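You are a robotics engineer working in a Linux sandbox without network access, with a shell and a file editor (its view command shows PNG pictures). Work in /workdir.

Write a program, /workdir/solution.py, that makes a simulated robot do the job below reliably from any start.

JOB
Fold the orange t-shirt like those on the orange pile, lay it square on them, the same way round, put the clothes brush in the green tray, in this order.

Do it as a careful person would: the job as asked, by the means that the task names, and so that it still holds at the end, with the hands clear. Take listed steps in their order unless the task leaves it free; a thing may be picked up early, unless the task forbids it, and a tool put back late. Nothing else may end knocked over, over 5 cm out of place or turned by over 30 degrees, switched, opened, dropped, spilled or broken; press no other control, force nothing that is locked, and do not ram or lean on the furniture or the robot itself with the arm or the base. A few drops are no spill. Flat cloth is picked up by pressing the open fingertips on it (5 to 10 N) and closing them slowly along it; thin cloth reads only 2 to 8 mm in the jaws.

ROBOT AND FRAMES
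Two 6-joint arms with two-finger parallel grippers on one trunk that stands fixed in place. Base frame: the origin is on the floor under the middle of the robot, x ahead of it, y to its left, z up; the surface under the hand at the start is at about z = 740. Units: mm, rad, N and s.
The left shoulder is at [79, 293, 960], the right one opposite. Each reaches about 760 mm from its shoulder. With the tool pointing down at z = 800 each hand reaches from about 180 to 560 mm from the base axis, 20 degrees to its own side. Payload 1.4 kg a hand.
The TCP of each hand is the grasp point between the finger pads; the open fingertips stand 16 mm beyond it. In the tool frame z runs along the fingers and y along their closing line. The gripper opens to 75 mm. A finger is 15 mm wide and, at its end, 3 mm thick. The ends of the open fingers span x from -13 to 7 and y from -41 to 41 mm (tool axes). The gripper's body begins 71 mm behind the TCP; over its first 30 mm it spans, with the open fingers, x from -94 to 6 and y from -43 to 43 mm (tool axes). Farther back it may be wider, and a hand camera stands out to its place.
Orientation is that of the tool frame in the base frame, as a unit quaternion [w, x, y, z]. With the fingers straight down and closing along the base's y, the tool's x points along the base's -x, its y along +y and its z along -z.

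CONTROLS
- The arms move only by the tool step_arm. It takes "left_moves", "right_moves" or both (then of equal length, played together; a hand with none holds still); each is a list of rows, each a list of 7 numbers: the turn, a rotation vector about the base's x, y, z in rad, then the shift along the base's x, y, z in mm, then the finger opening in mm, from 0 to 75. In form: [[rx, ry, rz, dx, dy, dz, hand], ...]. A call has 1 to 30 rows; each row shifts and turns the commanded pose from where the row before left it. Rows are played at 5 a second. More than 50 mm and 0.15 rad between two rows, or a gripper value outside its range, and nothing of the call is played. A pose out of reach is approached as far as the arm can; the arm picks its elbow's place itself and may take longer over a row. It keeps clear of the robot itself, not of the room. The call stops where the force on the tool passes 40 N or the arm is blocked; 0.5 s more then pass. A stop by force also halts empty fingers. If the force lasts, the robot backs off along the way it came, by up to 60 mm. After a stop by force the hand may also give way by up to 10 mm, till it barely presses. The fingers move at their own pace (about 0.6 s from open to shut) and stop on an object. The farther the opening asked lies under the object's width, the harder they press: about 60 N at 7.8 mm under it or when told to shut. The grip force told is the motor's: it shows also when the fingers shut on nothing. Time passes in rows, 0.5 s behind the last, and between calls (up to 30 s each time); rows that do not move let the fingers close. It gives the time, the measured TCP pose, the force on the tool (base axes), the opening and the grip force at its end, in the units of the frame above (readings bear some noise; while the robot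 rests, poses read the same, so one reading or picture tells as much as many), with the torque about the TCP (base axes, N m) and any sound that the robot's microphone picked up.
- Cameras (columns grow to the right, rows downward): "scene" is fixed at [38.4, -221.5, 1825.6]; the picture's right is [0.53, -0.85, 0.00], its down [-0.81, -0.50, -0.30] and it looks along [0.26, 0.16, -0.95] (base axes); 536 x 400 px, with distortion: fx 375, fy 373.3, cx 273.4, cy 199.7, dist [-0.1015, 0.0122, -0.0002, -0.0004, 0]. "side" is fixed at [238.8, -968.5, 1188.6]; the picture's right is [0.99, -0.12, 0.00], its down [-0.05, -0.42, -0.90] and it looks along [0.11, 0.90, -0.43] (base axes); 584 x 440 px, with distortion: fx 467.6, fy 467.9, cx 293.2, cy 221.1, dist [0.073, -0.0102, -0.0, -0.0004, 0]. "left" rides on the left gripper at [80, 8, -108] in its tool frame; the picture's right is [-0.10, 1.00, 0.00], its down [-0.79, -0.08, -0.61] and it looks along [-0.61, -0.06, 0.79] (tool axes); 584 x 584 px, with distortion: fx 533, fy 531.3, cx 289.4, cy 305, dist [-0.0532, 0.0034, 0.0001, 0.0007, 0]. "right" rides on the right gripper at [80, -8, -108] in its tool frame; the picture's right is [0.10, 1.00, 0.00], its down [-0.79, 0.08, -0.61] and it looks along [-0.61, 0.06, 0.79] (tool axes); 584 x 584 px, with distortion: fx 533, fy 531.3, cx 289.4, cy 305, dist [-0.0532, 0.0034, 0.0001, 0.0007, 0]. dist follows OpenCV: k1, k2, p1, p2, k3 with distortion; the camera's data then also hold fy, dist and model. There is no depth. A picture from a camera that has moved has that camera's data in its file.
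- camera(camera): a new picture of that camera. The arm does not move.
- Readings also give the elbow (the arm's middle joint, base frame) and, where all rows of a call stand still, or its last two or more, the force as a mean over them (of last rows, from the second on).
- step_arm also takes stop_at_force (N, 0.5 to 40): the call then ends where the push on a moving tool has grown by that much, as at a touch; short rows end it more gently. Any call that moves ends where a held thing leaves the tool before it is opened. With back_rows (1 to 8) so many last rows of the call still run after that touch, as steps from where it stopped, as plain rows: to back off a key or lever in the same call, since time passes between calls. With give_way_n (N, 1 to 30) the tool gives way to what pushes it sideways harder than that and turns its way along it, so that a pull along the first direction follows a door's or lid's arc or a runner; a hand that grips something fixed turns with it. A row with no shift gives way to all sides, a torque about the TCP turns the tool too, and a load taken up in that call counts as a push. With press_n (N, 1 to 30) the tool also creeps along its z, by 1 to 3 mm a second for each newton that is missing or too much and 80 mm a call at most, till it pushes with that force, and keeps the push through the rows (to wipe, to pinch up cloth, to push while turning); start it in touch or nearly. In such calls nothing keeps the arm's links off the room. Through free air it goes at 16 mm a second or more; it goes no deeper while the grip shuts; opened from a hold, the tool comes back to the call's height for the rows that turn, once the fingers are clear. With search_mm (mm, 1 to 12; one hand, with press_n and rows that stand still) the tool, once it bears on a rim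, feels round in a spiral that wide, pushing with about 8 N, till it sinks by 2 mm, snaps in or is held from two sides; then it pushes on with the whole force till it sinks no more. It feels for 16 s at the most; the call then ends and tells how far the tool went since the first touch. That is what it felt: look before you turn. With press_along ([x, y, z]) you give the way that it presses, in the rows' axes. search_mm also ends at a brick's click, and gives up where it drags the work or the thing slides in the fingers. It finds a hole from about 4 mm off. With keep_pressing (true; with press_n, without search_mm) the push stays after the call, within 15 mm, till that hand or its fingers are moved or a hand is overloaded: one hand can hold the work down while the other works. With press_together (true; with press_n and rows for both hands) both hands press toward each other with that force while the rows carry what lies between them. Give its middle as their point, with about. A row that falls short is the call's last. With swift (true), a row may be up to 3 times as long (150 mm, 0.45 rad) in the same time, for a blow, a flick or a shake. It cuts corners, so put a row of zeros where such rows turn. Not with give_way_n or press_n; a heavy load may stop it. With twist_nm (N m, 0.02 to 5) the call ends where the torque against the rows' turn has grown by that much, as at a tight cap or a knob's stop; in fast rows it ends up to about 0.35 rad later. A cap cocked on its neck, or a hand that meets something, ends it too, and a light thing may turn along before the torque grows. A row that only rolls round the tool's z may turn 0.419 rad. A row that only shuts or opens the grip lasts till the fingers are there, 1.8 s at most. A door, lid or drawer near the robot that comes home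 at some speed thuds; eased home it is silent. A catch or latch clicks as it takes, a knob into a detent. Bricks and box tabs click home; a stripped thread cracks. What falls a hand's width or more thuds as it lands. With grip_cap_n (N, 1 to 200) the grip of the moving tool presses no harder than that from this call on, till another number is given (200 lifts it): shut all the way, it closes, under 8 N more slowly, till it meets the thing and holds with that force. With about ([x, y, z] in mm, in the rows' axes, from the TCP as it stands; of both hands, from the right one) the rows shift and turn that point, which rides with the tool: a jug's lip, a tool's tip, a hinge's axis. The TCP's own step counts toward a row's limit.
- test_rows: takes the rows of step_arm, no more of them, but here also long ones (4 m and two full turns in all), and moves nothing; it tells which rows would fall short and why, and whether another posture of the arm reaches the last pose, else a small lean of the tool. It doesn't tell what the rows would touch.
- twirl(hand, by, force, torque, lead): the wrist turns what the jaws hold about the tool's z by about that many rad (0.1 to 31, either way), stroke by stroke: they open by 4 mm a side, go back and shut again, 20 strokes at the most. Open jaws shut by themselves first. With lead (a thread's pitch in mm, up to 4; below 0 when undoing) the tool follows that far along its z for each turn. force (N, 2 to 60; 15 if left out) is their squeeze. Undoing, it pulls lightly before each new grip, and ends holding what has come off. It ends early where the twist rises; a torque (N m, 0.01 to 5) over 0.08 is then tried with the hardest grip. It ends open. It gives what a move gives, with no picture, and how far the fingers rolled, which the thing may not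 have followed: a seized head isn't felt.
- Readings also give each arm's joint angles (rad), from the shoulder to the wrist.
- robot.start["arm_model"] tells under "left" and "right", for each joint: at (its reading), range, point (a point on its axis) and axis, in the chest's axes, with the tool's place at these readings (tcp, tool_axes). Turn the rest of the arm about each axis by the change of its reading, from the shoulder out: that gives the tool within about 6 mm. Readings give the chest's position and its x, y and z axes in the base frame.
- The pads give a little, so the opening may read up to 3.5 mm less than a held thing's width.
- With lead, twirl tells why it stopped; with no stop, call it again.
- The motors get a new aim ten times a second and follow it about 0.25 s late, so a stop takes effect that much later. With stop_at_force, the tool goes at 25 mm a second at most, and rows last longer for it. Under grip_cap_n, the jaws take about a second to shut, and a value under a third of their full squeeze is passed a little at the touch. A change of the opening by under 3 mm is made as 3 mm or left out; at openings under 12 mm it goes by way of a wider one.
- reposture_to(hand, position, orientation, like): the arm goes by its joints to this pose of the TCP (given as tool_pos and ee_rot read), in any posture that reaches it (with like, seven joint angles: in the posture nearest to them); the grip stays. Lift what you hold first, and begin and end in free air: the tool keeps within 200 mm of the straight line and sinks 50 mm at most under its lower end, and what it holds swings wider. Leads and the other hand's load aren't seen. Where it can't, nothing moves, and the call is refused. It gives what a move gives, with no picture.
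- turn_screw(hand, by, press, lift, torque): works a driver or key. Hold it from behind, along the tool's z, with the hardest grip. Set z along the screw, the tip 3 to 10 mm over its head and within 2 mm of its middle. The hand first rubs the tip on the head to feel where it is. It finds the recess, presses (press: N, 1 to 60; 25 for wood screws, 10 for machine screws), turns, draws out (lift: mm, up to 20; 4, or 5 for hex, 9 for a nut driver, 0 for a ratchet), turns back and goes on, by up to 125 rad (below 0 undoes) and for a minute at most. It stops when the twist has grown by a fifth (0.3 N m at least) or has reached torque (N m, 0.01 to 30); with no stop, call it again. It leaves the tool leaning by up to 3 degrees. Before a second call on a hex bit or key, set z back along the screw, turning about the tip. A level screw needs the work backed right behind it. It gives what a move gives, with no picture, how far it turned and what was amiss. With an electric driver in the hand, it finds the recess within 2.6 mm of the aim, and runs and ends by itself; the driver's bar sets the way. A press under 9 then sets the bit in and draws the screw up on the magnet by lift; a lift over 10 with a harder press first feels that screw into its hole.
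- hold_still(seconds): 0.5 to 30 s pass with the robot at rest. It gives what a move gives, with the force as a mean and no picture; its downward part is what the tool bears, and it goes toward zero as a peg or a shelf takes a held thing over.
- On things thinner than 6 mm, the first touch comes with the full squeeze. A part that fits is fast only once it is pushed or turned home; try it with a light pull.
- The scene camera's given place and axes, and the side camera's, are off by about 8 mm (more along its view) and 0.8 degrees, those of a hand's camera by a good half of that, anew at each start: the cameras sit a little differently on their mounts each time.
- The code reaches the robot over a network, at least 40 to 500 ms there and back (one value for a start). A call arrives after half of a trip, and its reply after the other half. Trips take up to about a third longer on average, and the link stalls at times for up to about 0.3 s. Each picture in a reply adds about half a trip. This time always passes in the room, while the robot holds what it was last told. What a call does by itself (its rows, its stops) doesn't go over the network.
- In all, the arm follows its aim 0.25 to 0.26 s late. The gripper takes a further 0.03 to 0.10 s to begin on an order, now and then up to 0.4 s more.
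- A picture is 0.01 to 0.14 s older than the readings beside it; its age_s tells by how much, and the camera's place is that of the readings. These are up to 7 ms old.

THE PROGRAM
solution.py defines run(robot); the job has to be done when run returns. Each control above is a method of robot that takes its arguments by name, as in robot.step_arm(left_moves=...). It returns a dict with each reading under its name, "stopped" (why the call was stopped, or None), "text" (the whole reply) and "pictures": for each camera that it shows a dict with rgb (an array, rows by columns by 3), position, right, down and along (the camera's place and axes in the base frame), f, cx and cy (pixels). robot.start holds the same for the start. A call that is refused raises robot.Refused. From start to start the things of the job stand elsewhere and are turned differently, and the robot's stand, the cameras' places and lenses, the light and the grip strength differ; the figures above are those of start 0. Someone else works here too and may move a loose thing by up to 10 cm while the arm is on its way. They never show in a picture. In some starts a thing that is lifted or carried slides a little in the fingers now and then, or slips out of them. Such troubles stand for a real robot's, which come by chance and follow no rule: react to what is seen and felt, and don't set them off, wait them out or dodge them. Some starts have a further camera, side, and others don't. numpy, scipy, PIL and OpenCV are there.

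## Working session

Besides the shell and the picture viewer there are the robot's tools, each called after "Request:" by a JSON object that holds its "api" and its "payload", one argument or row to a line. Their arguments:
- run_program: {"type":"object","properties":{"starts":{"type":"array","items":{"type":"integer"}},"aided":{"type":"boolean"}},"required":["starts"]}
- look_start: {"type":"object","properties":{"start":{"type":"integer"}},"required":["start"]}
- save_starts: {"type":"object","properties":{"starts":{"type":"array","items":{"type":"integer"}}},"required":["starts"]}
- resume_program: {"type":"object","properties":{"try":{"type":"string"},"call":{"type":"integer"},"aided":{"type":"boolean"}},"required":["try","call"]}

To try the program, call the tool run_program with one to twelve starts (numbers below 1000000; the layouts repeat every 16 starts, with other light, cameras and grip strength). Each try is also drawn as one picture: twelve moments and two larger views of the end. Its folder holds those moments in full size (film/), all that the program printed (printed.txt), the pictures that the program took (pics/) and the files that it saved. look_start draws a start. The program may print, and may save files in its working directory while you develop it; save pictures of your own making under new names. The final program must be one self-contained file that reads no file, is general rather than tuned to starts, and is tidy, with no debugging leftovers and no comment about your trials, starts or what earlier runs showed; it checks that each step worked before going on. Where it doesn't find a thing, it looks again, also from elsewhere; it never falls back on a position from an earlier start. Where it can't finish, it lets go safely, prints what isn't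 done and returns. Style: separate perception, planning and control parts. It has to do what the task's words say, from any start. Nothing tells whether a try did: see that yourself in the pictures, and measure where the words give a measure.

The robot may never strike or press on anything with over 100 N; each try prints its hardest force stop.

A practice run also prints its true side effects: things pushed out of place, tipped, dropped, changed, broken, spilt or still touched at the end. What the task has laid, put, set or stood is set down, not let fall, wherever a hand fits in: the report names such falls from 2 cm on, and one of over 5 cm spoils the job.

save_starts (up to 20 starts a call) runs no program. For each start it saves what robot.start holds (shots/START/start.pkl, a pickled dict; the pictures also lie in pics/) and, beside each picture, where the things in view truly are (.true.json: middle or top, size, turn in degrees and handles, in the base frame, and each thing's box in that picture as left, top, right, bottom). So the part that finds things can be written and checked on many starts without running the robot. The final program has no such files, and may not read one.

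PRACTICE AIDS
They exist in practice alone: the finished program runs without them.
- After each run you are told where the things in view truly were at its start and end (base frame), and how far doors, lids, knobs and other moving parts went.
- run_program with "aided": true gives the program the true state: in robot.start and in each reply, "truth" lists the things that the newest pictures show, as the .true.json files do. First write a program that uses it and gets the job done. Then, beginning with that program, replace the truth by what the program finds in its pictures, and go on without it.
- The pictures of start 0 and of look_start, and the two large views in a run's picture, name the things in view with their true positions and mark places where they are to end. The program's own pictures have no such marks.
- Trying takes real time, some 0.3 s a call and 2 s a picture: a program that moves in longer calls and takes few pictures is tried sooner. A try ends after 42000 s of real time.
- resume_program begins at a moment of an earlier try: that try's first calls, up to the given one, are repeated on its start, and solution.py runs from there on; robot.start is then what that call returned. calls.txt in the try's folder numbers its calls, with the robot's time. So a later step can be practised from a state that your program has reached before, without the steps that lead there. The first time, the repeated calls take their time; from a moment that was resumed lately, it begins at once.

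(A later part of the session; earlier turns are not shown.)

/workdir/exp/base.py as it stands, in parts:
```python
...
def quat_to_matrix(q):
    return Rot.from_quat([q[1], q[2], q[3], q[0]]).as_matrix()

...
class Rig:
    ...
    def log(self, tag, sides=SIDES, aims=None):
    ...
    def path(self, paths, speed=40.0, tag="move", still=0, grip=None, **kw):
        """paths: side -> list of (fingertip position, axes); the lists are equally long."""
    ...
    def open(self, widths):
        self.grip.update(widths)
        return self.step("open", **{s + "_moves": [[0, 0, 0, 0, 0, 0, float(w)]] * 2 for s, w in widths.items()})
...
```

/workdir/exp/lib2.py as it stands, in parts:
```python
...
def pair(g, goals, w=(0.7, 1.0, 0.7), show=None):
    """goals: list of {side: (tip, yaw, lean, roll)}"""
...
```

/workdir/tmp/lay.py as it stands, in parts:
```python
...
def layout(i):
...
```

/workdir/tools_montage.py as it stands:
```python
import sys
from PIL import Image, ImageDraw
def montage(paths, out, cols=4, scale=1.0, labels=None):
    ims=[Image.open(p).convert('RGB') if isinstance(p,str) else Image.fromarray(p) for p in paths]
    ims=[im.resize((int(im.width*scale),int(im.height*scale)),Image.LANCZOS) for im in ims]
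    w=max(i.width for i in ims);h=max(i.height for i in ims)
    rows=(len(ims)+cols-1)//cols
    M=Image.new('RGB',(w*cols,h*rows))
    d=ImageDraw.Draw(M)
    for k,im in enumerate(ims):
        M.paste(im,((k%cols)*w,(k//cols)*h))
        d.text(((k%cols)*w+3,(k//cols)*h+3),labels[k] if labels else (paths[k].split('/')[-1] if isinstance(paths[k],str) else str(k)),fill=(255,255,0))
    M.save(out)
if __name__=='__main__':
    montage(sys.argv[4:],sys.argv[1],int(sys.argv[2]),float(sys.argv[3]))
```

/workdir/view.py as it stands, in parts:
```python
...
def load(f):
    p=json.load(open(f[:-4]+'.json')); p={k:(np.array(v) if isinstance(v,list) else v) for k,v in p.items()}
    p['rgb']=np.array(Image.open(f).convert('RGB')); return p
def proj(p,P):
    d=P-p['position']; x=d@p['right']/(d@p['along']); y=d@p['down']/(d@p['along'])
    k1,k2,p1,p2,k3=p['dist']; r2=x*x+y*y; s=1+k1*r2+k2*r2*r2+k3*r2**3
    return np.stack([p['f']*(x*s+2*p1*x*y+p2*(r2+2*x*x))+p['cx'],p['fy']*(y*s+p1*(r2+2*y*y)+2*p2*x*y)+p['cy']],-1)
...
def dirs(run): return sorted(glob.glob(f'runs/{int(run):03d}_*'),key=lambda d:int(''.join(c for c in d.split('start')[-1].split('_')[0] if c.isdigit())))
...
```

Request:
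{"api": "run_program", "payload": {
  "starts": [0,16,32,48,64,80,96,112,128,144],
  "aided": true
}}

```text
start 0: the program ran to its end; ended at 153 s after 52 calls; force stops 0; side effects: none; picture: runs/013_start0/film.png
truly, at the start (base frame, mm): orange shop t-shirt middle [462.0, 35.0, 742.0], its own corners (two of the hem, then the upper outer ends) [[672.0, -109.0, 742.0], [662.0, 192.0, 743.0], [353.0, 261.0, 743.0], [369.0, -199.0, 743.0]], the middle of its top edge [282.0, 29.0, 742.0], 100% lying open; clothes brush middle [363.0, 385.0, 755.0], turned -51.0 degrees; green tray top [405.0, -495.0, 744.0], turned -90.0 degrees; folded orange t-shirt middle [377.0, -326.0, 770.0], turned -76.0 degrees; folded orange t-shirt middle [384.0, -327.0, 750.0], turned -78.0 degrees
truly, at the end (base frame, mm): orange shop t-shirt middle [371.0, -336.0, 795.0], its own corners (two of the hem, then the upper outer ends) [[434.0, -226.0, 788.0], [447.0, -408.0, 783.0], [400.0, -302.0, 790.0], [434.0, -323.0, 785.0]], the middle of its top edge [466.0, -313.0, 782.0], 29% lying open; clothes brush middle [363.0, 385.0, 755.0], turned -51.0 degrees; green tray top [405.0, -495.0, 744.0], turned -90.0 degrees; green tray middle [405.0, -495.0, 750.0], turned -90.0 degrees; folded orange t-shirt middle [377.0, -326.0, 770.0], turned -76.0 degrees; folded orange t-shirt middle [384.0, -327.0, 750.0], turned -78.0 degrees
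[3.1, 2.8] [2.9, 4.5] [6.4, 6.2] far l [-85.  46.  49.] far r [ 95.  31. -30.] hang [[21, 45, -184], [-6, -68, -165], [6, -2, -131], [8, -10, -115], [29, 1, -178]]
{'r': 0} [[-9, 28, -191], [-7, -61, -162], [-11, -5, -130], [3, -12, -121], [25, -9, -182]]
{'r': 0, 'more': 25} [[-10, 34, -187], [20, -50, -161], [-4, 2, -127], [9, -4, -119], [41, -6, -178]]
{'r': 0, 'sq': 10, 'more': 8} [[-11, 37, -187], [8, -54, -164], [-9, 3, -131], [3, -6, -121], [27, -6, -182]]
{'r': 50} [[21, 60, -185], [0, -68, -163], [5, 14, -131], [16, 3, -122], [38, -3, -172]]
near l [-78.  36.  30.] near r [77. 31. -3.]

start 16: the program ran to its end; ended at 138 s after 52 calls; force stops 0; side effects: none; picture: runs/013_start16/film.png
truly, at the start (base frame, mm): orange shop t-shirt middle [462.0, 35.0, 742.0], its own corners (two of the hem, then the upper outer ends) [[672.0, -109.0, 742.0], [662.0, 192.0, 743.0], [353.0, 261.0, 743.0], [369.0, -199.0, 743.0]], the middle of its top edge [282.0, 29.0, 742.0], 100% lying open; clothes brush middle [363.0, 385.0, 755.0], turned -51.0 degrees; green tray top [405.0, -495.0, 744.0], turned -90.0 degrees; folded orange t-shirt middle [377.0, -326.0, 770.0], turned -76.0 degrees; folded orange t-shirt middle [384.0, -327.0, 750.0], turned -78.0 degrees
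truly, at the end (base frame, mm): orange shop t-shirt middle [375.0, -337.0, 793.0], its own corners (two of the hem, then the upper outer ends) [[459.0, -255.0, 788.0], [449.0, -415.0, 770.0], [442.0, -340.0, 787.0], [452.0, -308.0, 786.0]], the middle of its top edge [472.0, -310.0, 782.0], 31% lying open; clothes brush middle [363.0, 385.0, 755.0], turned -51.0 degrees; green tray top [405.0, -495.0, 744.0], turned -90.0 degrees; green tray middle [405.0, -495.0, 750.0], turned -90.0 degrees; folded orange t-shirt middle [377.0, -326.0, 770.0], turned -76.0 degrees; folded orange t-shirt middle [384.0, -327.0, 750.0], turned -78.0 degrees
[4.6, 2.9] [5.2, 5.8] [6.7, 3.8] far l [-84.  45.  46.] far r [ 94.  31. -30.] hang [[-3, 36, -186], [-13, -76, -166], [-11, -12, -149], [-3, -17, -152], [12, 10, -181]]
{'r': 0} [[-27, 21, -188], [-23, -65, -162], [-7, -10, -148], [1, -22, -152], [2, -1, -184]]
{'r': 0, 'more': 25} [[-33, 25, -184], [-5, -62, -162], [-7, -7, -145], [6, -21, -149], [7, -4, -181]]
{'r': 0, 'sq': 10, 'more': 8} [[-25, 35, -181], [-12, -61, -166], [-20, 0, -150], [-4, -16, -152], [0, 10, -181]]
{'r': 50} [[13, 50, -188], [-12, -80, -161], [4, -20, -149], [8, 5, -162], [28, 1, -179]]
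near l [-76.  34.  30.] near r [ 74.  27. -26.]

start 32: the program ran to its end; ended at 144 s after 52 calls; force stops 0; side effects: none; picture: runs/013_start32/film.png
truly, at the start (base frame, mm): orange shop t-shirt middle [462.0, 35.0, 742.0], its own corners (two of the hem, then the upper outer ends) [[672.0, -109.0, 742.0], [662.0, 192.0, 743.0], [353.0, 261.0, 743.0], [369.0, -199.0, 743.0]], the middle of its top edge [282.0, 29.0, 742.0], 100% lying open; clothes brush middle [363.0, 385.0, 755.0], turned -51.0 degrees; green tray top [405.0, -495.0, 744.0], turned -90.0 degrees; folded orange t-shirt middle [377.0, -326.0, 770.0], turned -76.0 degrees; folded orange t-shirt middle [384.0, -327.0, 750.0], turned -78.0 degrees
truly, at the end (base frame, mm): orange shop t-shirt middle [367.0, -340.0, 795.0], its own corners (two of the hem, then the upper outer ends) [[446.0, -253.0, 789.0], [431.0, -392.0, 789.0], [409.0, -319.0, 787.0], [433.0, -345.0, 793.0]], the middle of its top edge [469.0, -328.0, 782.0], 29% lying open; clothes brush middle [363.0, 385.0, 755.0], turned -51.0 degrees; green tray top [405.0, -495.0, 744.0], turned -90.0 degrees; green tray middle [405.0, -495.0, 750.0], turned -90.0 degrees; folded orange t-shirt middle [377.0, -326.0, 770.0], turned -76.0 degrees; folded orange t-shirt middle [384.0, -327.0, 750.0], turned -78.0 degrees
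[4.8, 5.7] [4.2, 4.8] [6.6, 6.9] far l [-83.  53.  47.] far r [ 93.  38. -30.] hang [[2, 31, -184], [-12, -65, -157], [-4, 3, -137], [-1, -32, -127], [34, -17, -179]]
{'r': 0} [[-27, 13, -187], [-13, -70, -153], [-20, -9, -135], [1, -39, -126], [28, -31, -183]]
{'r': 0, 'more': 25} [[-34, 7, -185], [7, -53, -157], [-23, -5, -135], [10, -24, -127], [42, -14, -183]]
{'r': 0, 'sq': 10, 'more': 8} [[-31, 13, -184], [-2, -55, -158], [-25, -2, -135], [7, -26, -130], [33, -11, -185]]
{'r': 50} [[1, 45, -188], [1, -60, -154], [-1, 4, -135], [10, -22, -141], [31, -24, -175]]
near l [-76.  41.  30.] near r [76. 36.  3.]

start 48: the program ran to its end; ended at 138 s after 43 calls; force stops 0; side effects: none; picture: runs/013_start48/film.png
truly, at the start (base frame, mm): orange shop t-shirt middle [462.0, 35.0, 742.0], its own corners (two of the hem, then the upper outer ends) [[672.0, -109.0, 742.0], [662.0, 192.0, 743.0], [353.0, 261.0, 743.0], [369.0, -199.0, 743.0]], the middle of its top edge [282.0, 29.0, 742.0], 100% lying open; clothes brush middle [363.0, 385.0, 755.0], turned -51.0 degrees; green tray top [405.0, -495.0, 744.0], turned -90.0 degrees; folded orange t-shirt middle [377.0, -326.0, 770.0], turned -76.0 degrees; folded orange t-shirt middle [384.0, -327.0, 750.0], turned -78.0 degrees; green tray middle [405.0, -495.0, 750.0], turned -90.0 degrees
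truly, at the end (base frame, mm): orange shop t-shirt middle [370.0, -338.0, 797.0], its own corners (two of the hem, then the upper outer ends) [[448.0, -287.0, 786.0], [448.0, -370.0, 792.0], [423.0, -315.0, 800.0], [427.0, -362.0, 805.0]], the middle of its top edge [459.0, -298.0, 783.0], 27% lying open; clothes brush middle [363.0, 385.0, 755.0], turned -51.0 degrees; green tray top [405.0, -495.0, 744.0], turned -90.0 degrees; green tray middle [405.0, -495.0, 750.0], turned -90.0 degrees; folded orange t-shirt middle [377.0, -326.0, 770.0], turned -76.0 degrees; folded orange t-shirt middle [384.0, -327.0, 750.0], turned -78.0 degrees
[4.8, 4.6] [4.3, 4.3] [18.6, 18.4] far l [-76.  58.  32.] far r [ 84.  50. -24.] hang [[-16, 7, -184], [6, -46, -163], [3, -3, -136], [14, -36, -121], [30, 3, -175]]
near l [-78.  36.  30.] near r [78. 31. -1.]

start 64: the program ran to its end; ended at 139 s after 43 calls; force stops 0; side effects: none; picture: runs/013_start64/film.png
truly, at the start (base frame, mm): orange shop t-shirt middle [462.0, 35.0, 742.0], its own corners (two of the hem, then the upper outer ends) [[672.0, -109.0, 742.0], [662.0, 192.0, 743.0], [353.0, 261.0, 743.0], [369.0, -199.0, 743.0]], the middle of its top edge [282.0, 29.0, 742.0], 100% lying open; clothes brush middle [363.0, 385.0, 755.0], turned -51.0 degrees; green tray top [405.0, -495.0, 744.0], turned -90.0 degrees; folded orange t-shirt middle [377.0, -326.0, 770.0], turned -76.0 degrees; folded orange t-shirt middle [384.0, -327.0, 750.0], turned -78.0 degrees
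truly, at the end (base frame, mm): orange shop t-shirt middle [369.0, -328.0, 795.0], its own corners (two of the hem, then the upper outer ends) [[440.0, -257.0, 782.0], [388.0, -431.0, 745.0], [427.0, -272.0, 789.0], [411.0, -313.0, 785.0]], the middle of its top edge [483.0, -310.0, 804.0], 30% lying open; clothes brush middle [363.0, 385.0, 755.0], turned -51.0 degrees; green tray top [405.0, -495.0, 744.0], turned -90.0 degrees; green tray middle [405.0, -495.0, 750.0], turned -90.0 degrees; folded orange t-shirt middle [377.0, -326.0, 770.0], turned -76.0 degrees; folded orange t-shirt middle [384.0, -327.0, 750.0], turned -78.0 degrees
[3.6, 4.0] [6.0, 5.6] [4.0, 2.8] far l [-71.  55.  46.] far r [ 84.  37. -30.] hang [[0, 35, -177], [-5, -97, -105], [24, 34, -136], [-22, 0, -134], [52, -17, -169]]
near l [-64.  44.  28.] near r [ 66.  40. -19.]

start 80: the program ran to its end; ended at 138 s after 43 calls; force stops 0; side effects: none; picture: runs/013_start80/film.png
truly, at the start (base frame, mm): orange shop t-shirt middle [462.0, 35.0, 742.0], its own corners (two of the hem, then the upper outer ends) [[672.0, -109.0, 742.0], [662.0, 192.0, 743.0], [353.0, 261.0, 743.0], [369.0, -199.0, 743.0]], the middle of its top edge [282.0, 29.0, 742.0], 100% lying open; clothes brush middle [363.0, 385.0, 755.0], turned -51.0 degrees; green tray top [405.0, -495.0, 744.0], turned -90.0 degrees; folded orange t-shirt middle [377.0, -326.0, 770.0], turned -76.0 degrees; folded orange t-shirt middle [384.0, -327.0, 750.0], turned -78.0 degrees
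truly, at the end (base frame, mm): orange shop t-shirt middle [361.0, -341.0, 796.0], its own corners (two of the hem, then the upper outer ends) [[442.0, -250.0, 792.0], [429.0, -386.0, 789.0], [404.0, -315.0, 786.0], [407.0, -369.0, 792.0]], the middle of its top edge [459.0, -304.0, 783.0], 27% lying open; clothes brush middle [363.0, 385.0, 755.0], turned -51.0 degrees; green tray top [405.0, -495.0, 744.0], turned -90.0 degrees; green tray middle [405.0, -495.0, 750.0], turned -90.0 degrees; folded orange t-shirt middle [377.0, -326.0, 770.0], turned -76.0 degrees; folded orange t-shirt middle [384.0, -327.0, 750.0], turned -78.0 degrees
[4.8, 3.7] [4.8, 6.1] [4.4, 6.8] far l [-61.  62.  33.] far r [ 82.  54. -30.] hang [[12, 46, -179], [10, -46, -147], [-6, 14, -127], [17, -32, -98], [46, 23, -160]]
near l [-64.  44.  28.] near r [ 65.  42. -17.]

start 96: the program ran to its end; ended at 130 s after 43 calls; force stops 0; side effects: none; picture: runs/013_start96/film.png
truly, at the start (base frame, mm): orange shop t-shirt middle [462.0, 35.0, 742.0], its own corners (two of the hem, then the upper outer ends) [[672.0, -109.0, 742.0], [662.0, 192.0, 743.0], [353.0, 261.0, 743.0], [369.0, -199.0, 743.0]], the middle of its top edge [282.0, 29.0, 742.0], 100% lying open; clothes brush middle [363.0, 385.0, 755.0], turned -51.0 degrees; green tray top [405.0, -495.0, 744.0], turned -90.0 degrees; folded orange t-shirt middle [377.0, -326.0, 770.0], turned -76.0 degrees; folded orange t-shirt middle [384.0, -327.0, 750.0], turned -78.0 degrees
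truly, at the end (base frame, mm): orange shop t-shirt middle [376.0, -335.0, 798.0], its own corners (two of the hem, then the upper outer ends) [[424.0, -316.0, 786.0], [454.0, -366.0, 784.0], [454.0, -359.0, 787.0], [458.0, -316.0, 782.0]], the middle of its top edge [475.0, -299.0, 781.0], 29% lying open; clothes brush middle [363.0, 385.0, 755.0], turned -51.0 degrees; green tray top [405.0, -495.0, 744.0], turned -90.0 degrees; green tray middle [405.0, -495.0, 750.0], turned -90.0 degrees; folded orange t-shirt middle [377.0, -326.0, 770.0], turned -76.0 degrees; folded orange t-shirt middle [384.0, -327.0, 750.0], turned -78.0 degrees
[2.9, 2.9] [1.9, 4.6] [4.6, 5.5] far l [-85.  46.  49.] far r [ 95.  31. -30.] hang [[1, -2, -154], [2, -49, -167], [15, -46, -155], [10, -14, -161], [29, 2, -182]]
near l [-78.  36.  30.] near r [78. 31. -1.]

start 112: the program ran to its end; ended at 138 s after 43 calls; force stops 0; side effects: none; picture: runs/013_start112/film.png
truly, at the start (base frame, mm): orange shop t-shirt middle [462.0, 35.0, 742.0], its own corners (two of the hem, then the upper outer ends) [[672.0, -109.0, 742.0], [662.0, 192.0, 743.0], [353.0, 261.0, 743.0], [369.0, -199.0, 743.0]], the middle of its top edge [282.0, 29.0, 742.0], 100% lying open; clothes brush middle [363.0, 385.0, 755.0], turned -51.0 degrees; green tray top [405.0, -495.0, 744.0], turned -90.0 degrees; folded orange t-shirt middle [377.0, -326.0, 770.0], turned -76.0 degrees; folded orange t-shirt middle [384.0, -327.0, 750.0], turned -78.0 degrees; green tray middle [405.0, -495.0, 750.0], turned -90.0 degrees
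truly, at the end (base frame, mm): orange shop t-shirt middle [359.0, -347.0, 794.0], its own corners (two of the hem, then the upper outer ends) [[450.0, -284.0, 786.0], [442.0, -387.0, 785.0], [405.0, -314.0, 787.0], [379.0, -387.0, 793.0]], the middle of its top edge [452.0, -333.0, 782.0], 25% lying open; clothes brush middle [363.0, 385.0, 755.0], turned -51.0 degrees; green tray top [405.0, -495.0, 744.0], turned -90.0 degrees; green tray middle [405.0, -495.0, 750.0], turned -90.0 degrees; folded orange t-shirt middle [377.0, -326.0, 770.0], turned -76.0 degrees; folded orange t-shirt middle [384.0, -327.0, 750.0], turned -78.0 degrees
[10.2, 10.2] [3.5, 3.5] [12.8, 15.0] far l [-83.  52.  48.] far r [ 93.  37. -30.] hang [[-4, 12, -185], [-5, -66, -159], [3, 12, -127], [9, -48, -73], [57, -27, -141]]
near l [-76.  40.  30.] near r [78. 35.  6.]

start 128: the program ran to its end; ended at 123 s after 43 calls; force stops 0; side effects: none; picture: runs/013_start128/film.png
truly, at the start (base frame, mm): orange shop t-shirt middle [462.0, 35.0, 742.0], its own corners (two of the hem, then the upper outer ends) [[672.0, -109.0, 742.0], [662.0, 192.0, 743.0], [353.0, 261.0, 743.0], [369.0, -199.0, 743.0]], the middle of its top edge [282.0, 29.0, 742.0], 100% lying open; clothes brush middle [363.0, 385.0, 755.0], turned -51.0 degrees; green tray top [405.0, -495.0, 744.0], turned -90.0 degrees; folded orange t-shirt middle [377.0, -326.0, 770.0], turned -76.0 degrees; folded orange t-shirt middle [384.0, -327.0, 750.0], turned -78.0 degrees
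truly, at the end (base frame, mm): orange shop t-shirt middle [362.0, -325.0, 797.0], its own corners (two of the hem, then the upper outer ends) [[423.0, -256.0, 790.0], [424.0, -409.0, 784.0], [423.0, -274.0, 793.0], [417.0, -333.0, 786.0]], the middle of its top edge [460.0, -299.0, 782.0], 29% lying open; clothes brush middle [363.0, 385.0, 755.0], turned -51.0 degrees; green tray top [405.0, -495.0, 744.0], turned -90.0 degrees; green tray middle [405.0, -495.0, 750.0], turned -90.0 degrees; folded orange t-shirt middle [377.0, -326.0, 770.0], turned -76.0 degrees; folded orange t-shirt middle [384.0, -327.0, 750.0], turned -78.0 degrees
[9.0, 9.0] [5.0, 5.3] [6.2, 6.2] far l [-83.  40.  54.] far r [ 94.  31. -46.] hang [[10, 50, -173], [17, -86, -132], [26, 34, -145], [9, -21, -135], [45, -19, -169]]
near l [-77.  36.  33.] near r [ 62.  39. -28.]

start 144: the program ran to its end; ended at 137 s after 44 calls; force stops 0; side effects: none; picture: runs/013_start144/film.png
truly, at the start (base frame, mm): orange shop t-shirt middle [462.0, 35.0, 742.0], its own corners (two of the hem, then the upper outer ends) [[672.0, -109.0, 742.0], [662.0, 192.0, 743.0], [353.0, 261.0, 743.0], [369.0, -199.0, 743.0]], the middle of its top edge [282.0, 29.0, 742.0], 100% lying open; clothes brush middle [363.0, 385.0, 755.0], turned -51.0 degrees; green tray top [405.0, -495.0, 744.0], turned -90.0 degrees; folded orange t-shirt middle [377.0, -326.0, 770.0], turned -76.0 degrees; folded orange t-shirt middle [384.0, -327.0, 750.0], turned -78.0 degrees; green tray middle [405.0, -495.0, 750.0], turned -90.0 degrees
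truly, at the end (base frame, mm): orange shop t-shirt middle [374.0, -339.0, 793.0], its own corners (two of the hem, then the upper outer ends) [[449.0, -285.0, 789.0], [462.0, -388.0, 791.0], [438.0, -320.0, 787.0], [449.0, -324.0, 787.0]], the middle of its top edge [469.0, -319.0, 782.0], 31% lying open; clothes brush middle [363.0, 385.0, 755.0], turned -51.0 degrees; green tray top [405.0, -495.0, 744.0], turned -90.0 degrees; green tray middle [405.0, -495.0, 750.0], turned -90.0 degrees; folded orange t-shirt middle [377.0, -326.0, 770.0], turned -76.0 degrees; folded orange t-shirt middle [384.0, -327.0, 750.0], turned -78.0 degrees
[8.2, 8.2] [3.6, 3.8] [6.1, 4.2] far l [-79.  53.  50.] far r [ 90.  45. -46.] hang [[-3, 17, -169], [-1, -49, -169], [2, 7, -142], [9, -20, -147], [44, 8, -172]]
near l [-77.  36.  33.] near r [ 62.  39. -28.]
```

```bash
cd /workdir
S=260 K=2 python3 v2.py 13 side:1:h side:-1 right:-1
```

```text
(no output)
```

View /workdir/tmp/a.png

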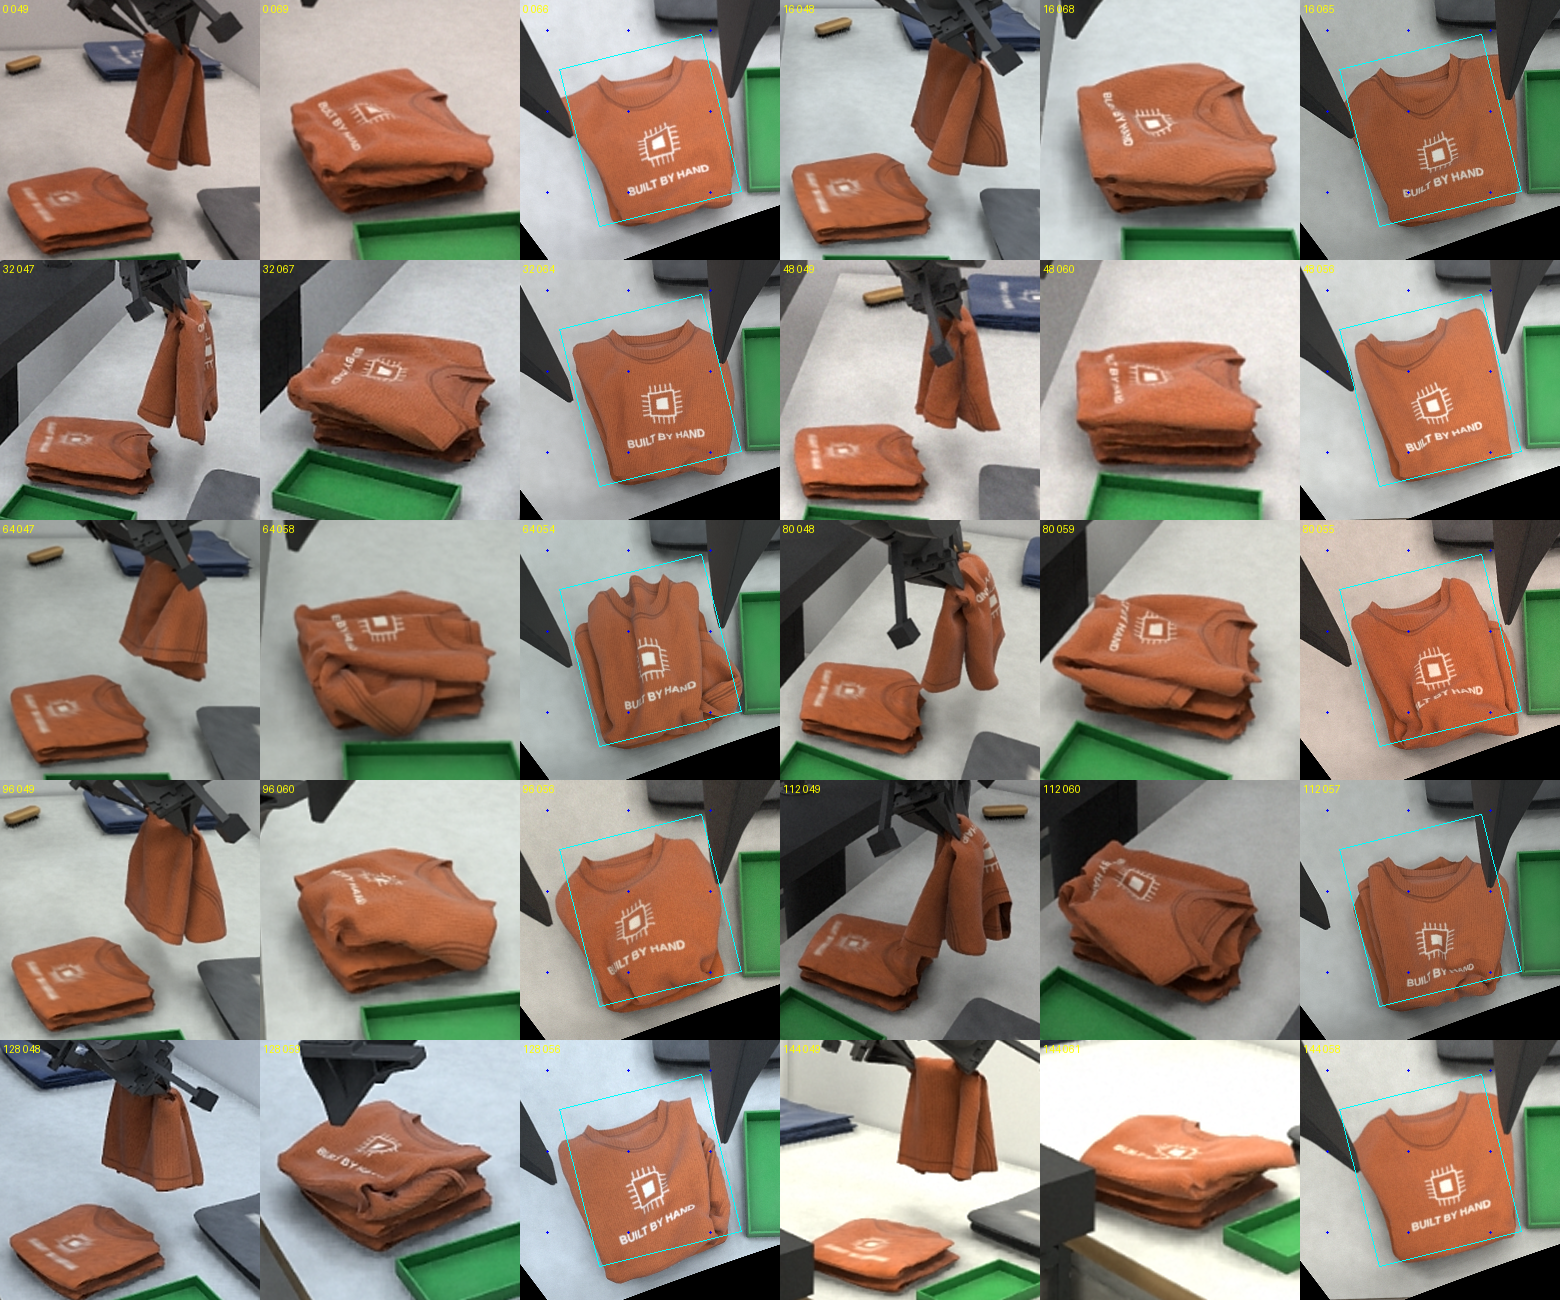

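```bash
cd /workdir && cat > tr.py <<'E'
"""tr.py RUN : logged truths in the shirt's own frame (a,b): hem corners, cuff corners"""
import sys,ast,numpy as np
from view import dirs
for d in dirs(sys.argv[1]):
    out=d[9:]
    ts=[ast.literal_eval(l) for l in open(d+'/log.txt') if l.startswith('{')]
    for i in map(int,sys.argv[2].split(',')):
        t=ts[i]; c=np.array(t['own_corners'])[:,:2]; n=np.array(t['neck'])[:2]; m=np.array(t['centre'])[:2]
        u=m-n; u/=np.linalg.norm(u); F=np.array([u,[-u[1],u[0]]])
        out+=f" | {np.degrees(np.arctan2(u[1],u[0])):.0f}d "+' '.join(f'{a:.0f},{b:.0f}' for a,b in (c-n)@F.T)+f" z{t['top_z']:.0f}"
    print(out)
E
python3 tr.py 13 1,2; grep -h "pinch\|lift" runs/013_start48/log.txt runs/013_start128/log.txt | cut -c1-250; S=260 K=3 python3 v2.py 13 scene:2 scene:3
```

```text
start0 | 94d 377,-35 376,5 84,19 96,20 z771 | 155d 380,-37 377,21 81,17 95,17 z770
start16 | 94d 380,-30 375,14 84,16 90,36 z768 | 155d 382,-44 374,30 85,11 91,33 z768
start32 | 94d 376,-38 371,10 82,-2 96,19 z770 | 156d 379,-42 371,26 83,-6 97,17 z769
start48 | 92d 382,-26 371,13 78,9 87,34 z768 | 154d 381,-47 371,27 79,6 89,31 z769
start64 | 91d 380,-18 320,35 68,-48 73,72 z784 | 148d 379,-16 317,64 67,-51 77,69 z779
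start80 | 92d 381,-32 372,13 67,-30 85,47 z770 | 155d 379,-51 371,25 70,-32 86,44 z770
start96 | 101d 358,-18 368,-24 79,25 54,15 z776 | 152d 354,-5 366,-10 88,34 64,27 z780
start112 | 94d 379,-36 375,7 89,-17 94,35 z770 | 155d 381,-37 374,25 90,-21 95,32 z768
start128 | 93d 375,-25 328,15 58,-42 82,38 z778 | 150d 377,-29 330,45 56,-47 85,42 z778
start144 | 95d 374,-40 375,12 74,10 81,37 z769 | 154d 376,-36 373,34 74,5 82,32 z769
[10] pinch t=41.0 | l tip=[444.7 198.1 739.4] F=[-2 -1 12] w=4.8 | r tip=[ 442.2 -139.5  740.2] F=[ 0  2 12] w=4.6
[11] lift t=44.7 | l tip=[596.8 192.9 916.9] err=[ 0 -3 -5] 1d F=[-5  1 -1] w=4.7 | r tip=[ 595.8 -134.9  915.2] err=[ 0  1 -7] 1d F=[-7 -1 -1] w=2.9
[16] pinch t=63.8 | l tip=[520.2 198.2 739.2] F=[-4  0 10] w=4.3 | r tip=[ 514.1 -136.4  740.6] F=[ 0  2 10] w=4.3
[17] lift t=67.2 | l tip=[390.8 195.4 877.3] err=[ 1 -1 -9] 1d F=[ 3 -1  0] w=4.0 | r tip=[ 394.5 -131.8  876.6] err=[ 5  4 -9] 1d F=[4 3 0] w=4.1
[31] pinch t=107.6 STOP=stopped in row 8 (left hand): the held thing left the tool; the commanded pose is now the  | l tip=[496.9  26.4 749.9] F=[5 0 3] w=18.6 | r tip=[462.2 -45.8 743.1] F=[ 1 -1  2] w=18.4
[32] lift t=110.6 | l tip=[497.6  26.4 996.2] err=[ 1  2 -4] 1d F=[-5  0 -3] w=5.1 | r tip=[458.3 -52.3 995.8] err=[-2 -5 -5] 1d F=[4 2 0] w=5.0
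[10] pinch t=30.7 STOP=stopped in row 9 (left hand): the held thing left the tool; the commanded pose is now the  | l tip=[444.  198.9 740.9] F=[0 0 2] w=9.0 | r tip=[ 449.8 -141.3  742. ] F=[1 0 2] w=9.0
[11] lift t=34.4 | l tip=[592.5 197.9 918. ] err=[-3  0 -4] 1d F=[-2  0 -2] w=2.8 | r tip=[ 598.6 -135.6  920.2] err=[-3 -1 -2] 1d F=[-6 -2 -2] w=2.8
[16] pinch t=48.0 STOP=stopped in row 10 (left hand): the held thing left the tool; the commanded pose is now the | l tip=[517.8 200.4 741.3] F=[ 5 -3  4] w=5.0 | r tip=[ 518.  -139.   742.3] F=[2 2 2] w=5.3
[17] lift t=51.5 | l tip=[388.  194.5 883.1] err=[ 0  1 -3] 0d F=[ 4 -1  0] w=2.8 | r tip=[ 394.5 -138.6  883.1] err=[ 0 -1 -3] 1d F=[3 3 0] w=3.6
[31] pinch t=97.0 | l tip=[499.8  26.4 746.9] F=[-4  4 12] w=6.2 | r tip=[457.9 -46.9 740.7] F=[-5 -2 12] w=6.2
[32] lift t=100.5 | l tip=[499.   28.6 985.7] err=[  1   4 -15] 2d F=[ 0  0 -2] w=5.0 | r tip=[452.2 -60.2 989.4] err=[ -6  -9 -11] 3d F=[-3 -1 -3] w=5.0
```

View /workdir/tmp/a.png

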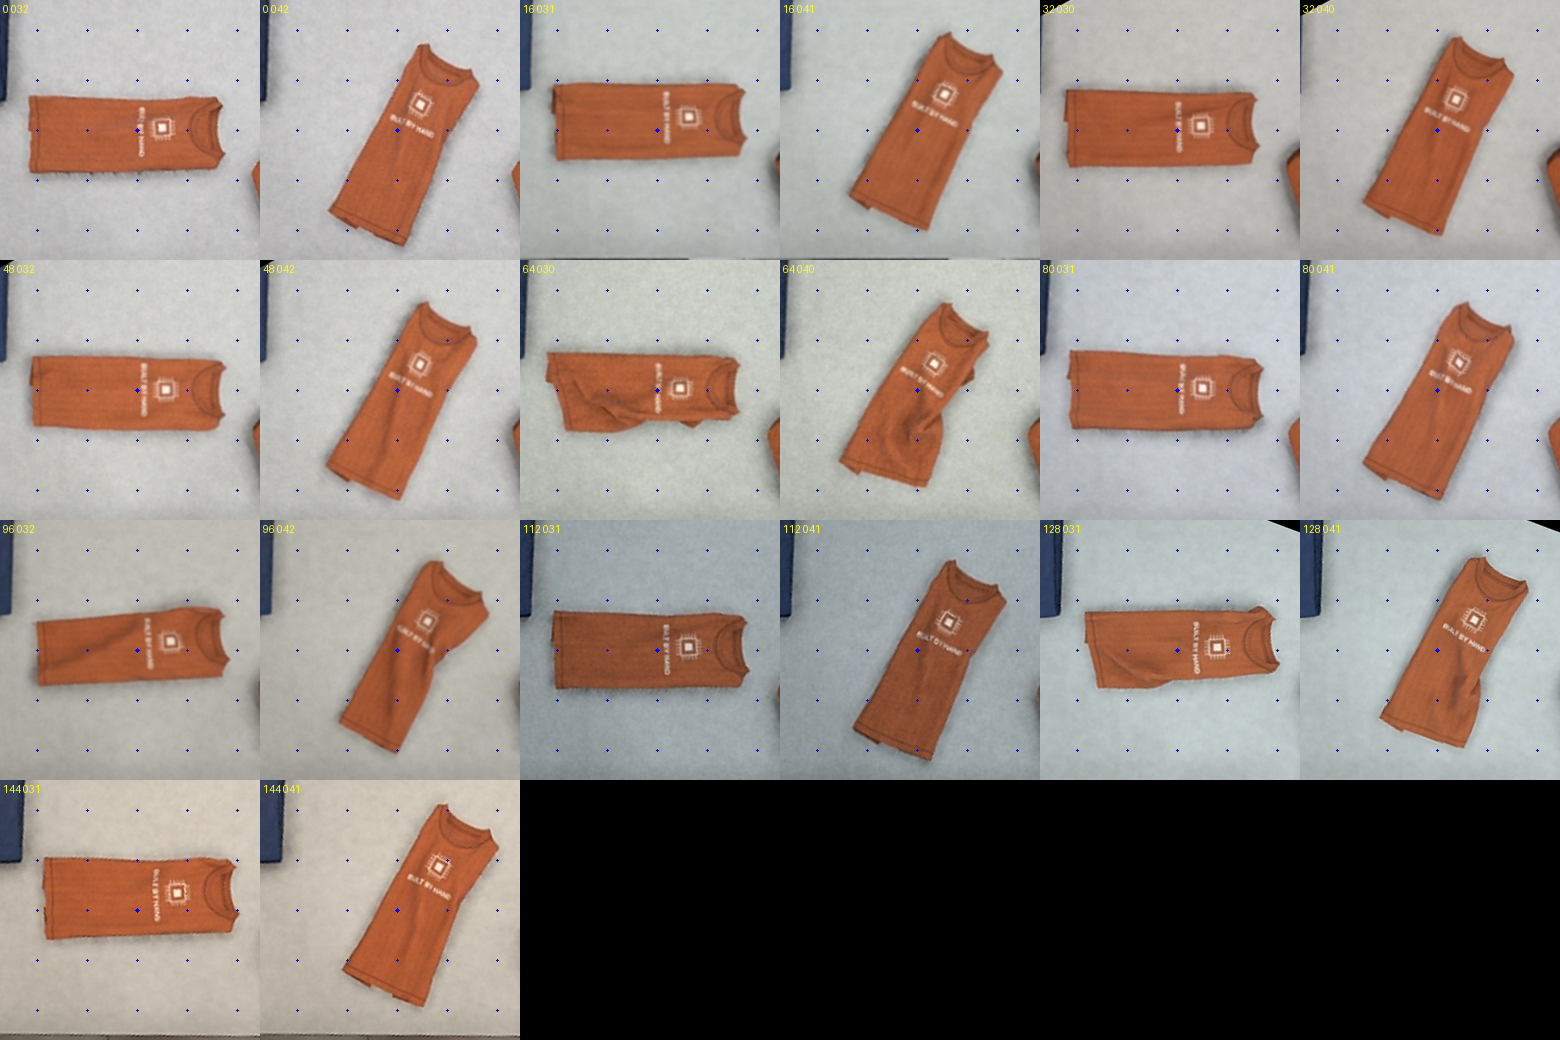

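```bash
cd /workdir
python3 - <<'E'
import pickle,glob,numpy as np,cv2
from tools_montage import montage
ims=[];lab=[]
for d in sorted(glob.glob('shots/*'),key=lambda d:int(d[6:])):
    s=pickle.load(open(d+'/start.pkl','rb')); p=s['pictures']['scene']
    if int(d[6:])<16 or int(d[6:])%16==0: print(d[6:],np.round(p['position']).astype(int).tolist(),round(p['f']),p['rgb'].shape[:2],'side' in s['pictures'],end=' ; ')
    ims.append(p['rgb']);lab.append(d[6:])
print(); print(p.keys(), s['pictures']['left'].keys())
montage(ims[:35],'tmp/a.png',7,0.5,lab)
E
```

```text
0 [38, -222, 1826] 375 (400, 536) True ; 1 [126, -93, 1840] 369 (400, 536) True ; 2 [260, 112, 2221] 411 (400, 536) True ; 3 [702, 331, 1838] 363 (400, 536) True ; 4 [703, -116, 1847] 365 (400, 536) True ; 5 [474, 257, 1849] 318 (400, 536) True ; 6 [277, -53, 1858] 366 (400, 536) True ; 7 [698, -42, 1812] 366 (400, 536) True ; 8 [238, -198, 1848] 292 (400, 536) True ; 9 [555, 374, 1774] 321 (400, 536) True ; 10 [415, -187, 1862] 314 (400, 536) True ; 11 [33, 39, 2188] 491 (400, 536) True ; 12 [487, 155, 1832] 332 (400, 536) True ; 13 [549, 406, 1841] 314 (400, 536) True ; 14 [77, -152, 1810] 362 (400, 536) True ; 15 [557, -183, 1844] 394 (400, 536) True ; 16 [435, 195, 1837] 335 (400, 536) True ; 32 [608, 143, 2177] 491 (400, 536) True ; 48 [404, 28, 1870] 373 (400, 536) True ; 64 [386, -140, 1898] 347 (400, 536) True ; 80 [59, -221, 1831] 375 (400, 536) True ; 96 [439, 102, 2212] 472 (400, 536) True ; 112 [109, 77, 2208] 462 (400, 536) True ; 128 [607, -177, 1819] 391 (400, 536) True ; 144 [97, -121, 2241] 484 (400, 536) True ; 160 [-85, -41, 2204] 491 (400, 536) True ; 176 [620, 181, 2168] 491 (400, 536) True ; 
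dict_keys(['position', 'right', 'down', 'along', 'f', 'cx', 'cy', 'fy', 'dist', 'model', 'age_s', 'rgb']) dict_keys(['position', 'right', 'down', 'along', 'f', 'cx', 'cy', 'fy', 'dist', 'model', 'age_s', 'rgb'])
```

View /workdir/tmp/a.png

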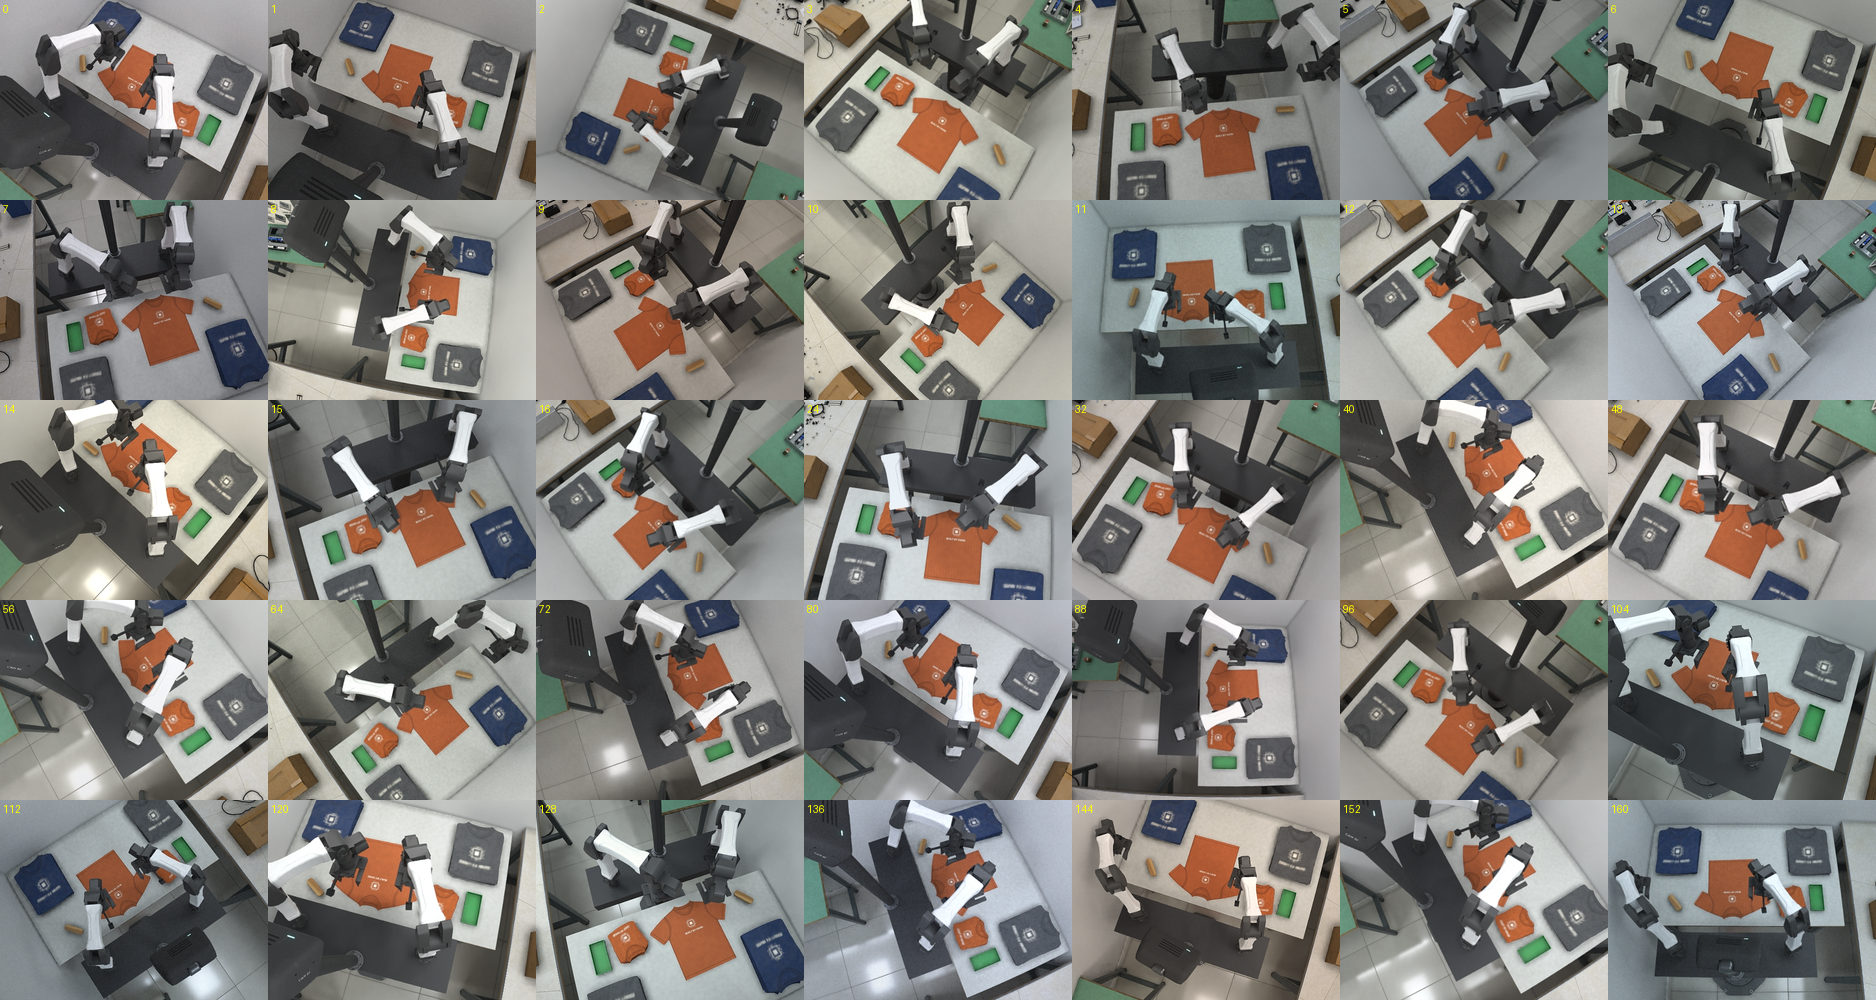

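```bash
cd /workdir && python3 - <<'E'
import pickle,glob,numpy as np,cv2,sys
sys.path.insert(0,'exp')
from base import quat_to_matrix
from view import proj
from tools_montage import montage
ims=[];lab=[]
for n,side in ((0,'left'),(3,'right'),(9,'left'),(11,'right')):
    s=pickle.load(open(f'shots/{n}/start.pkl','rb')); p={k:(np.array(v) if isinstance(v,list) else v) for k,v in s['pictures'][side].items()}
    R=quat_to_matrix(s[side+'_ee_rot']); t=np.array(s[side+'_tool_pos'])
    im=p['rgb'].copy()
    for x in (-13,7):
        for y in (-37.5,37.5):
            u=proj(p,t+R@[x,y,16]); cv2.circle(im,tuple(np.round(u).astype(int)),3,(0,255,0) if x>0 else (0,255,255),-1)
    print(n,np.round(R.T@(p['position']-t),1),p['rgb'].shape,round(p['f']))
    ims.append(im);lab.append(f'{n} {side}')
montage(ims,'tmp/a.png',4,0.8,lab)
E
```

```text
0 [  78.7    7.5 -107.9] (584, 584, 3) 533
3 [  79.9   -7.9 -107.1] (584, 584, 3) 533
9 [  80.7    7.2 -107.5] (584, 584, 3) 533
11 [  78.9   -7.3 -106. ] (584, 584, 3) 533
```

View /workdir/tmp/a.png

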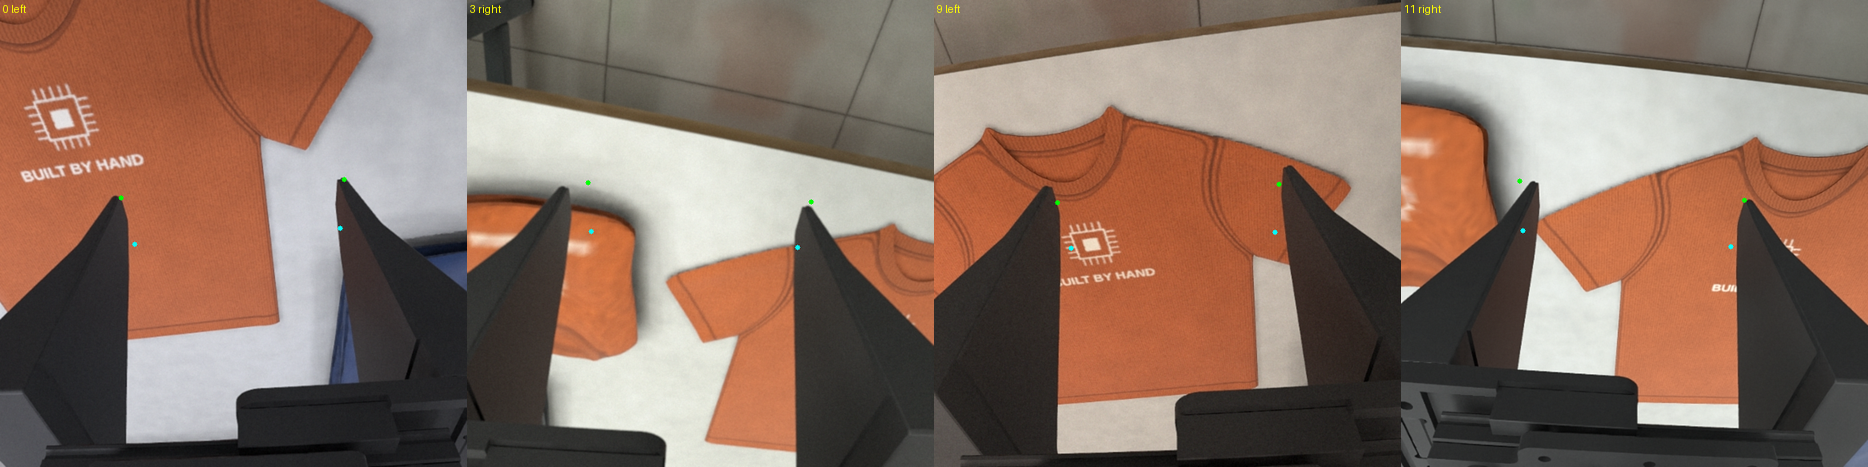

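```bash
cd /workdir
python3 - <<'E'
import pickle,glob,numpy as np,cv2,sys
sys.path.insert(0,'tmp'); from lay import layout
from view import proj
rows={k:[] for k in ('table','shirt','pile','brush','tray')}
for d in sorted(glob.glob('shots/*'),key=lambda d:int(d[6:])):
    n=int(d[6:]); s=pickle.load(open(d+'/start.pkl','rb')); p={k:(np.array(v) if isinstance(v,list) else v) for k,v in s['pictures']['scene'].items()}
    L=layout(n%16); c=np.array(L['orange shop t-shirt']['centre']); im=p['rgb'].astype(float)
    def near(P,r,score,k):
        u,v=np.round(proj(p,np.array(P,float))).astype(int); w=im[max(0,v-r):v+r,max(0,u-r):u+r].reshape(-1,3)
        return np.median(w[np.argsort(-score(w))[:k]],0) if len(w) else np.zeros(3)
    tab=near(c+[200,-230,0],12,lambda w:w.sum(1),300); rows['table'].append(tab)
    rows['shirt'].append(near(c+[100,0,0],45,lambda w:w[:,0]-w[:,2],1200)/tab)
    rows['pile'].append(near(L['folded orange t-shirt']['centre'],30,lambda w:w[:,0]-w[:,2],400)/tab)
    rows['brush'].append(near(L['clothes brush']['centre'],20,lambda w:w[:,0]-w[:,2],200)/tab)
    rows['tray'].append(near(L['green tray']['top'],20,lambda w:w[:,1]-w[:,0],600)/tab)
np.set_printoptions(precision=2,suppress=True)
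for k,v in rows.items():
    v=np.array(v); print(k,np.percentile(v,[0,10,50,90,100],axis=0).T.round(2).tolist())
    if k!='table':
        print('   (r-b)/r',np.percentile((v[:,0]-v[:,2])/v[:,0],[0,10,50,90,100]),'(g-b)/(r-b)',np.percentile((v[:,1]-v[:,2])/(v[:,0]-v[:,2]),[0,10,50,90,100]))
E
```

```text
Traceback (most recent call last):
  File "<stdin>", line 15, in <module>
KeyError: 'top'
```

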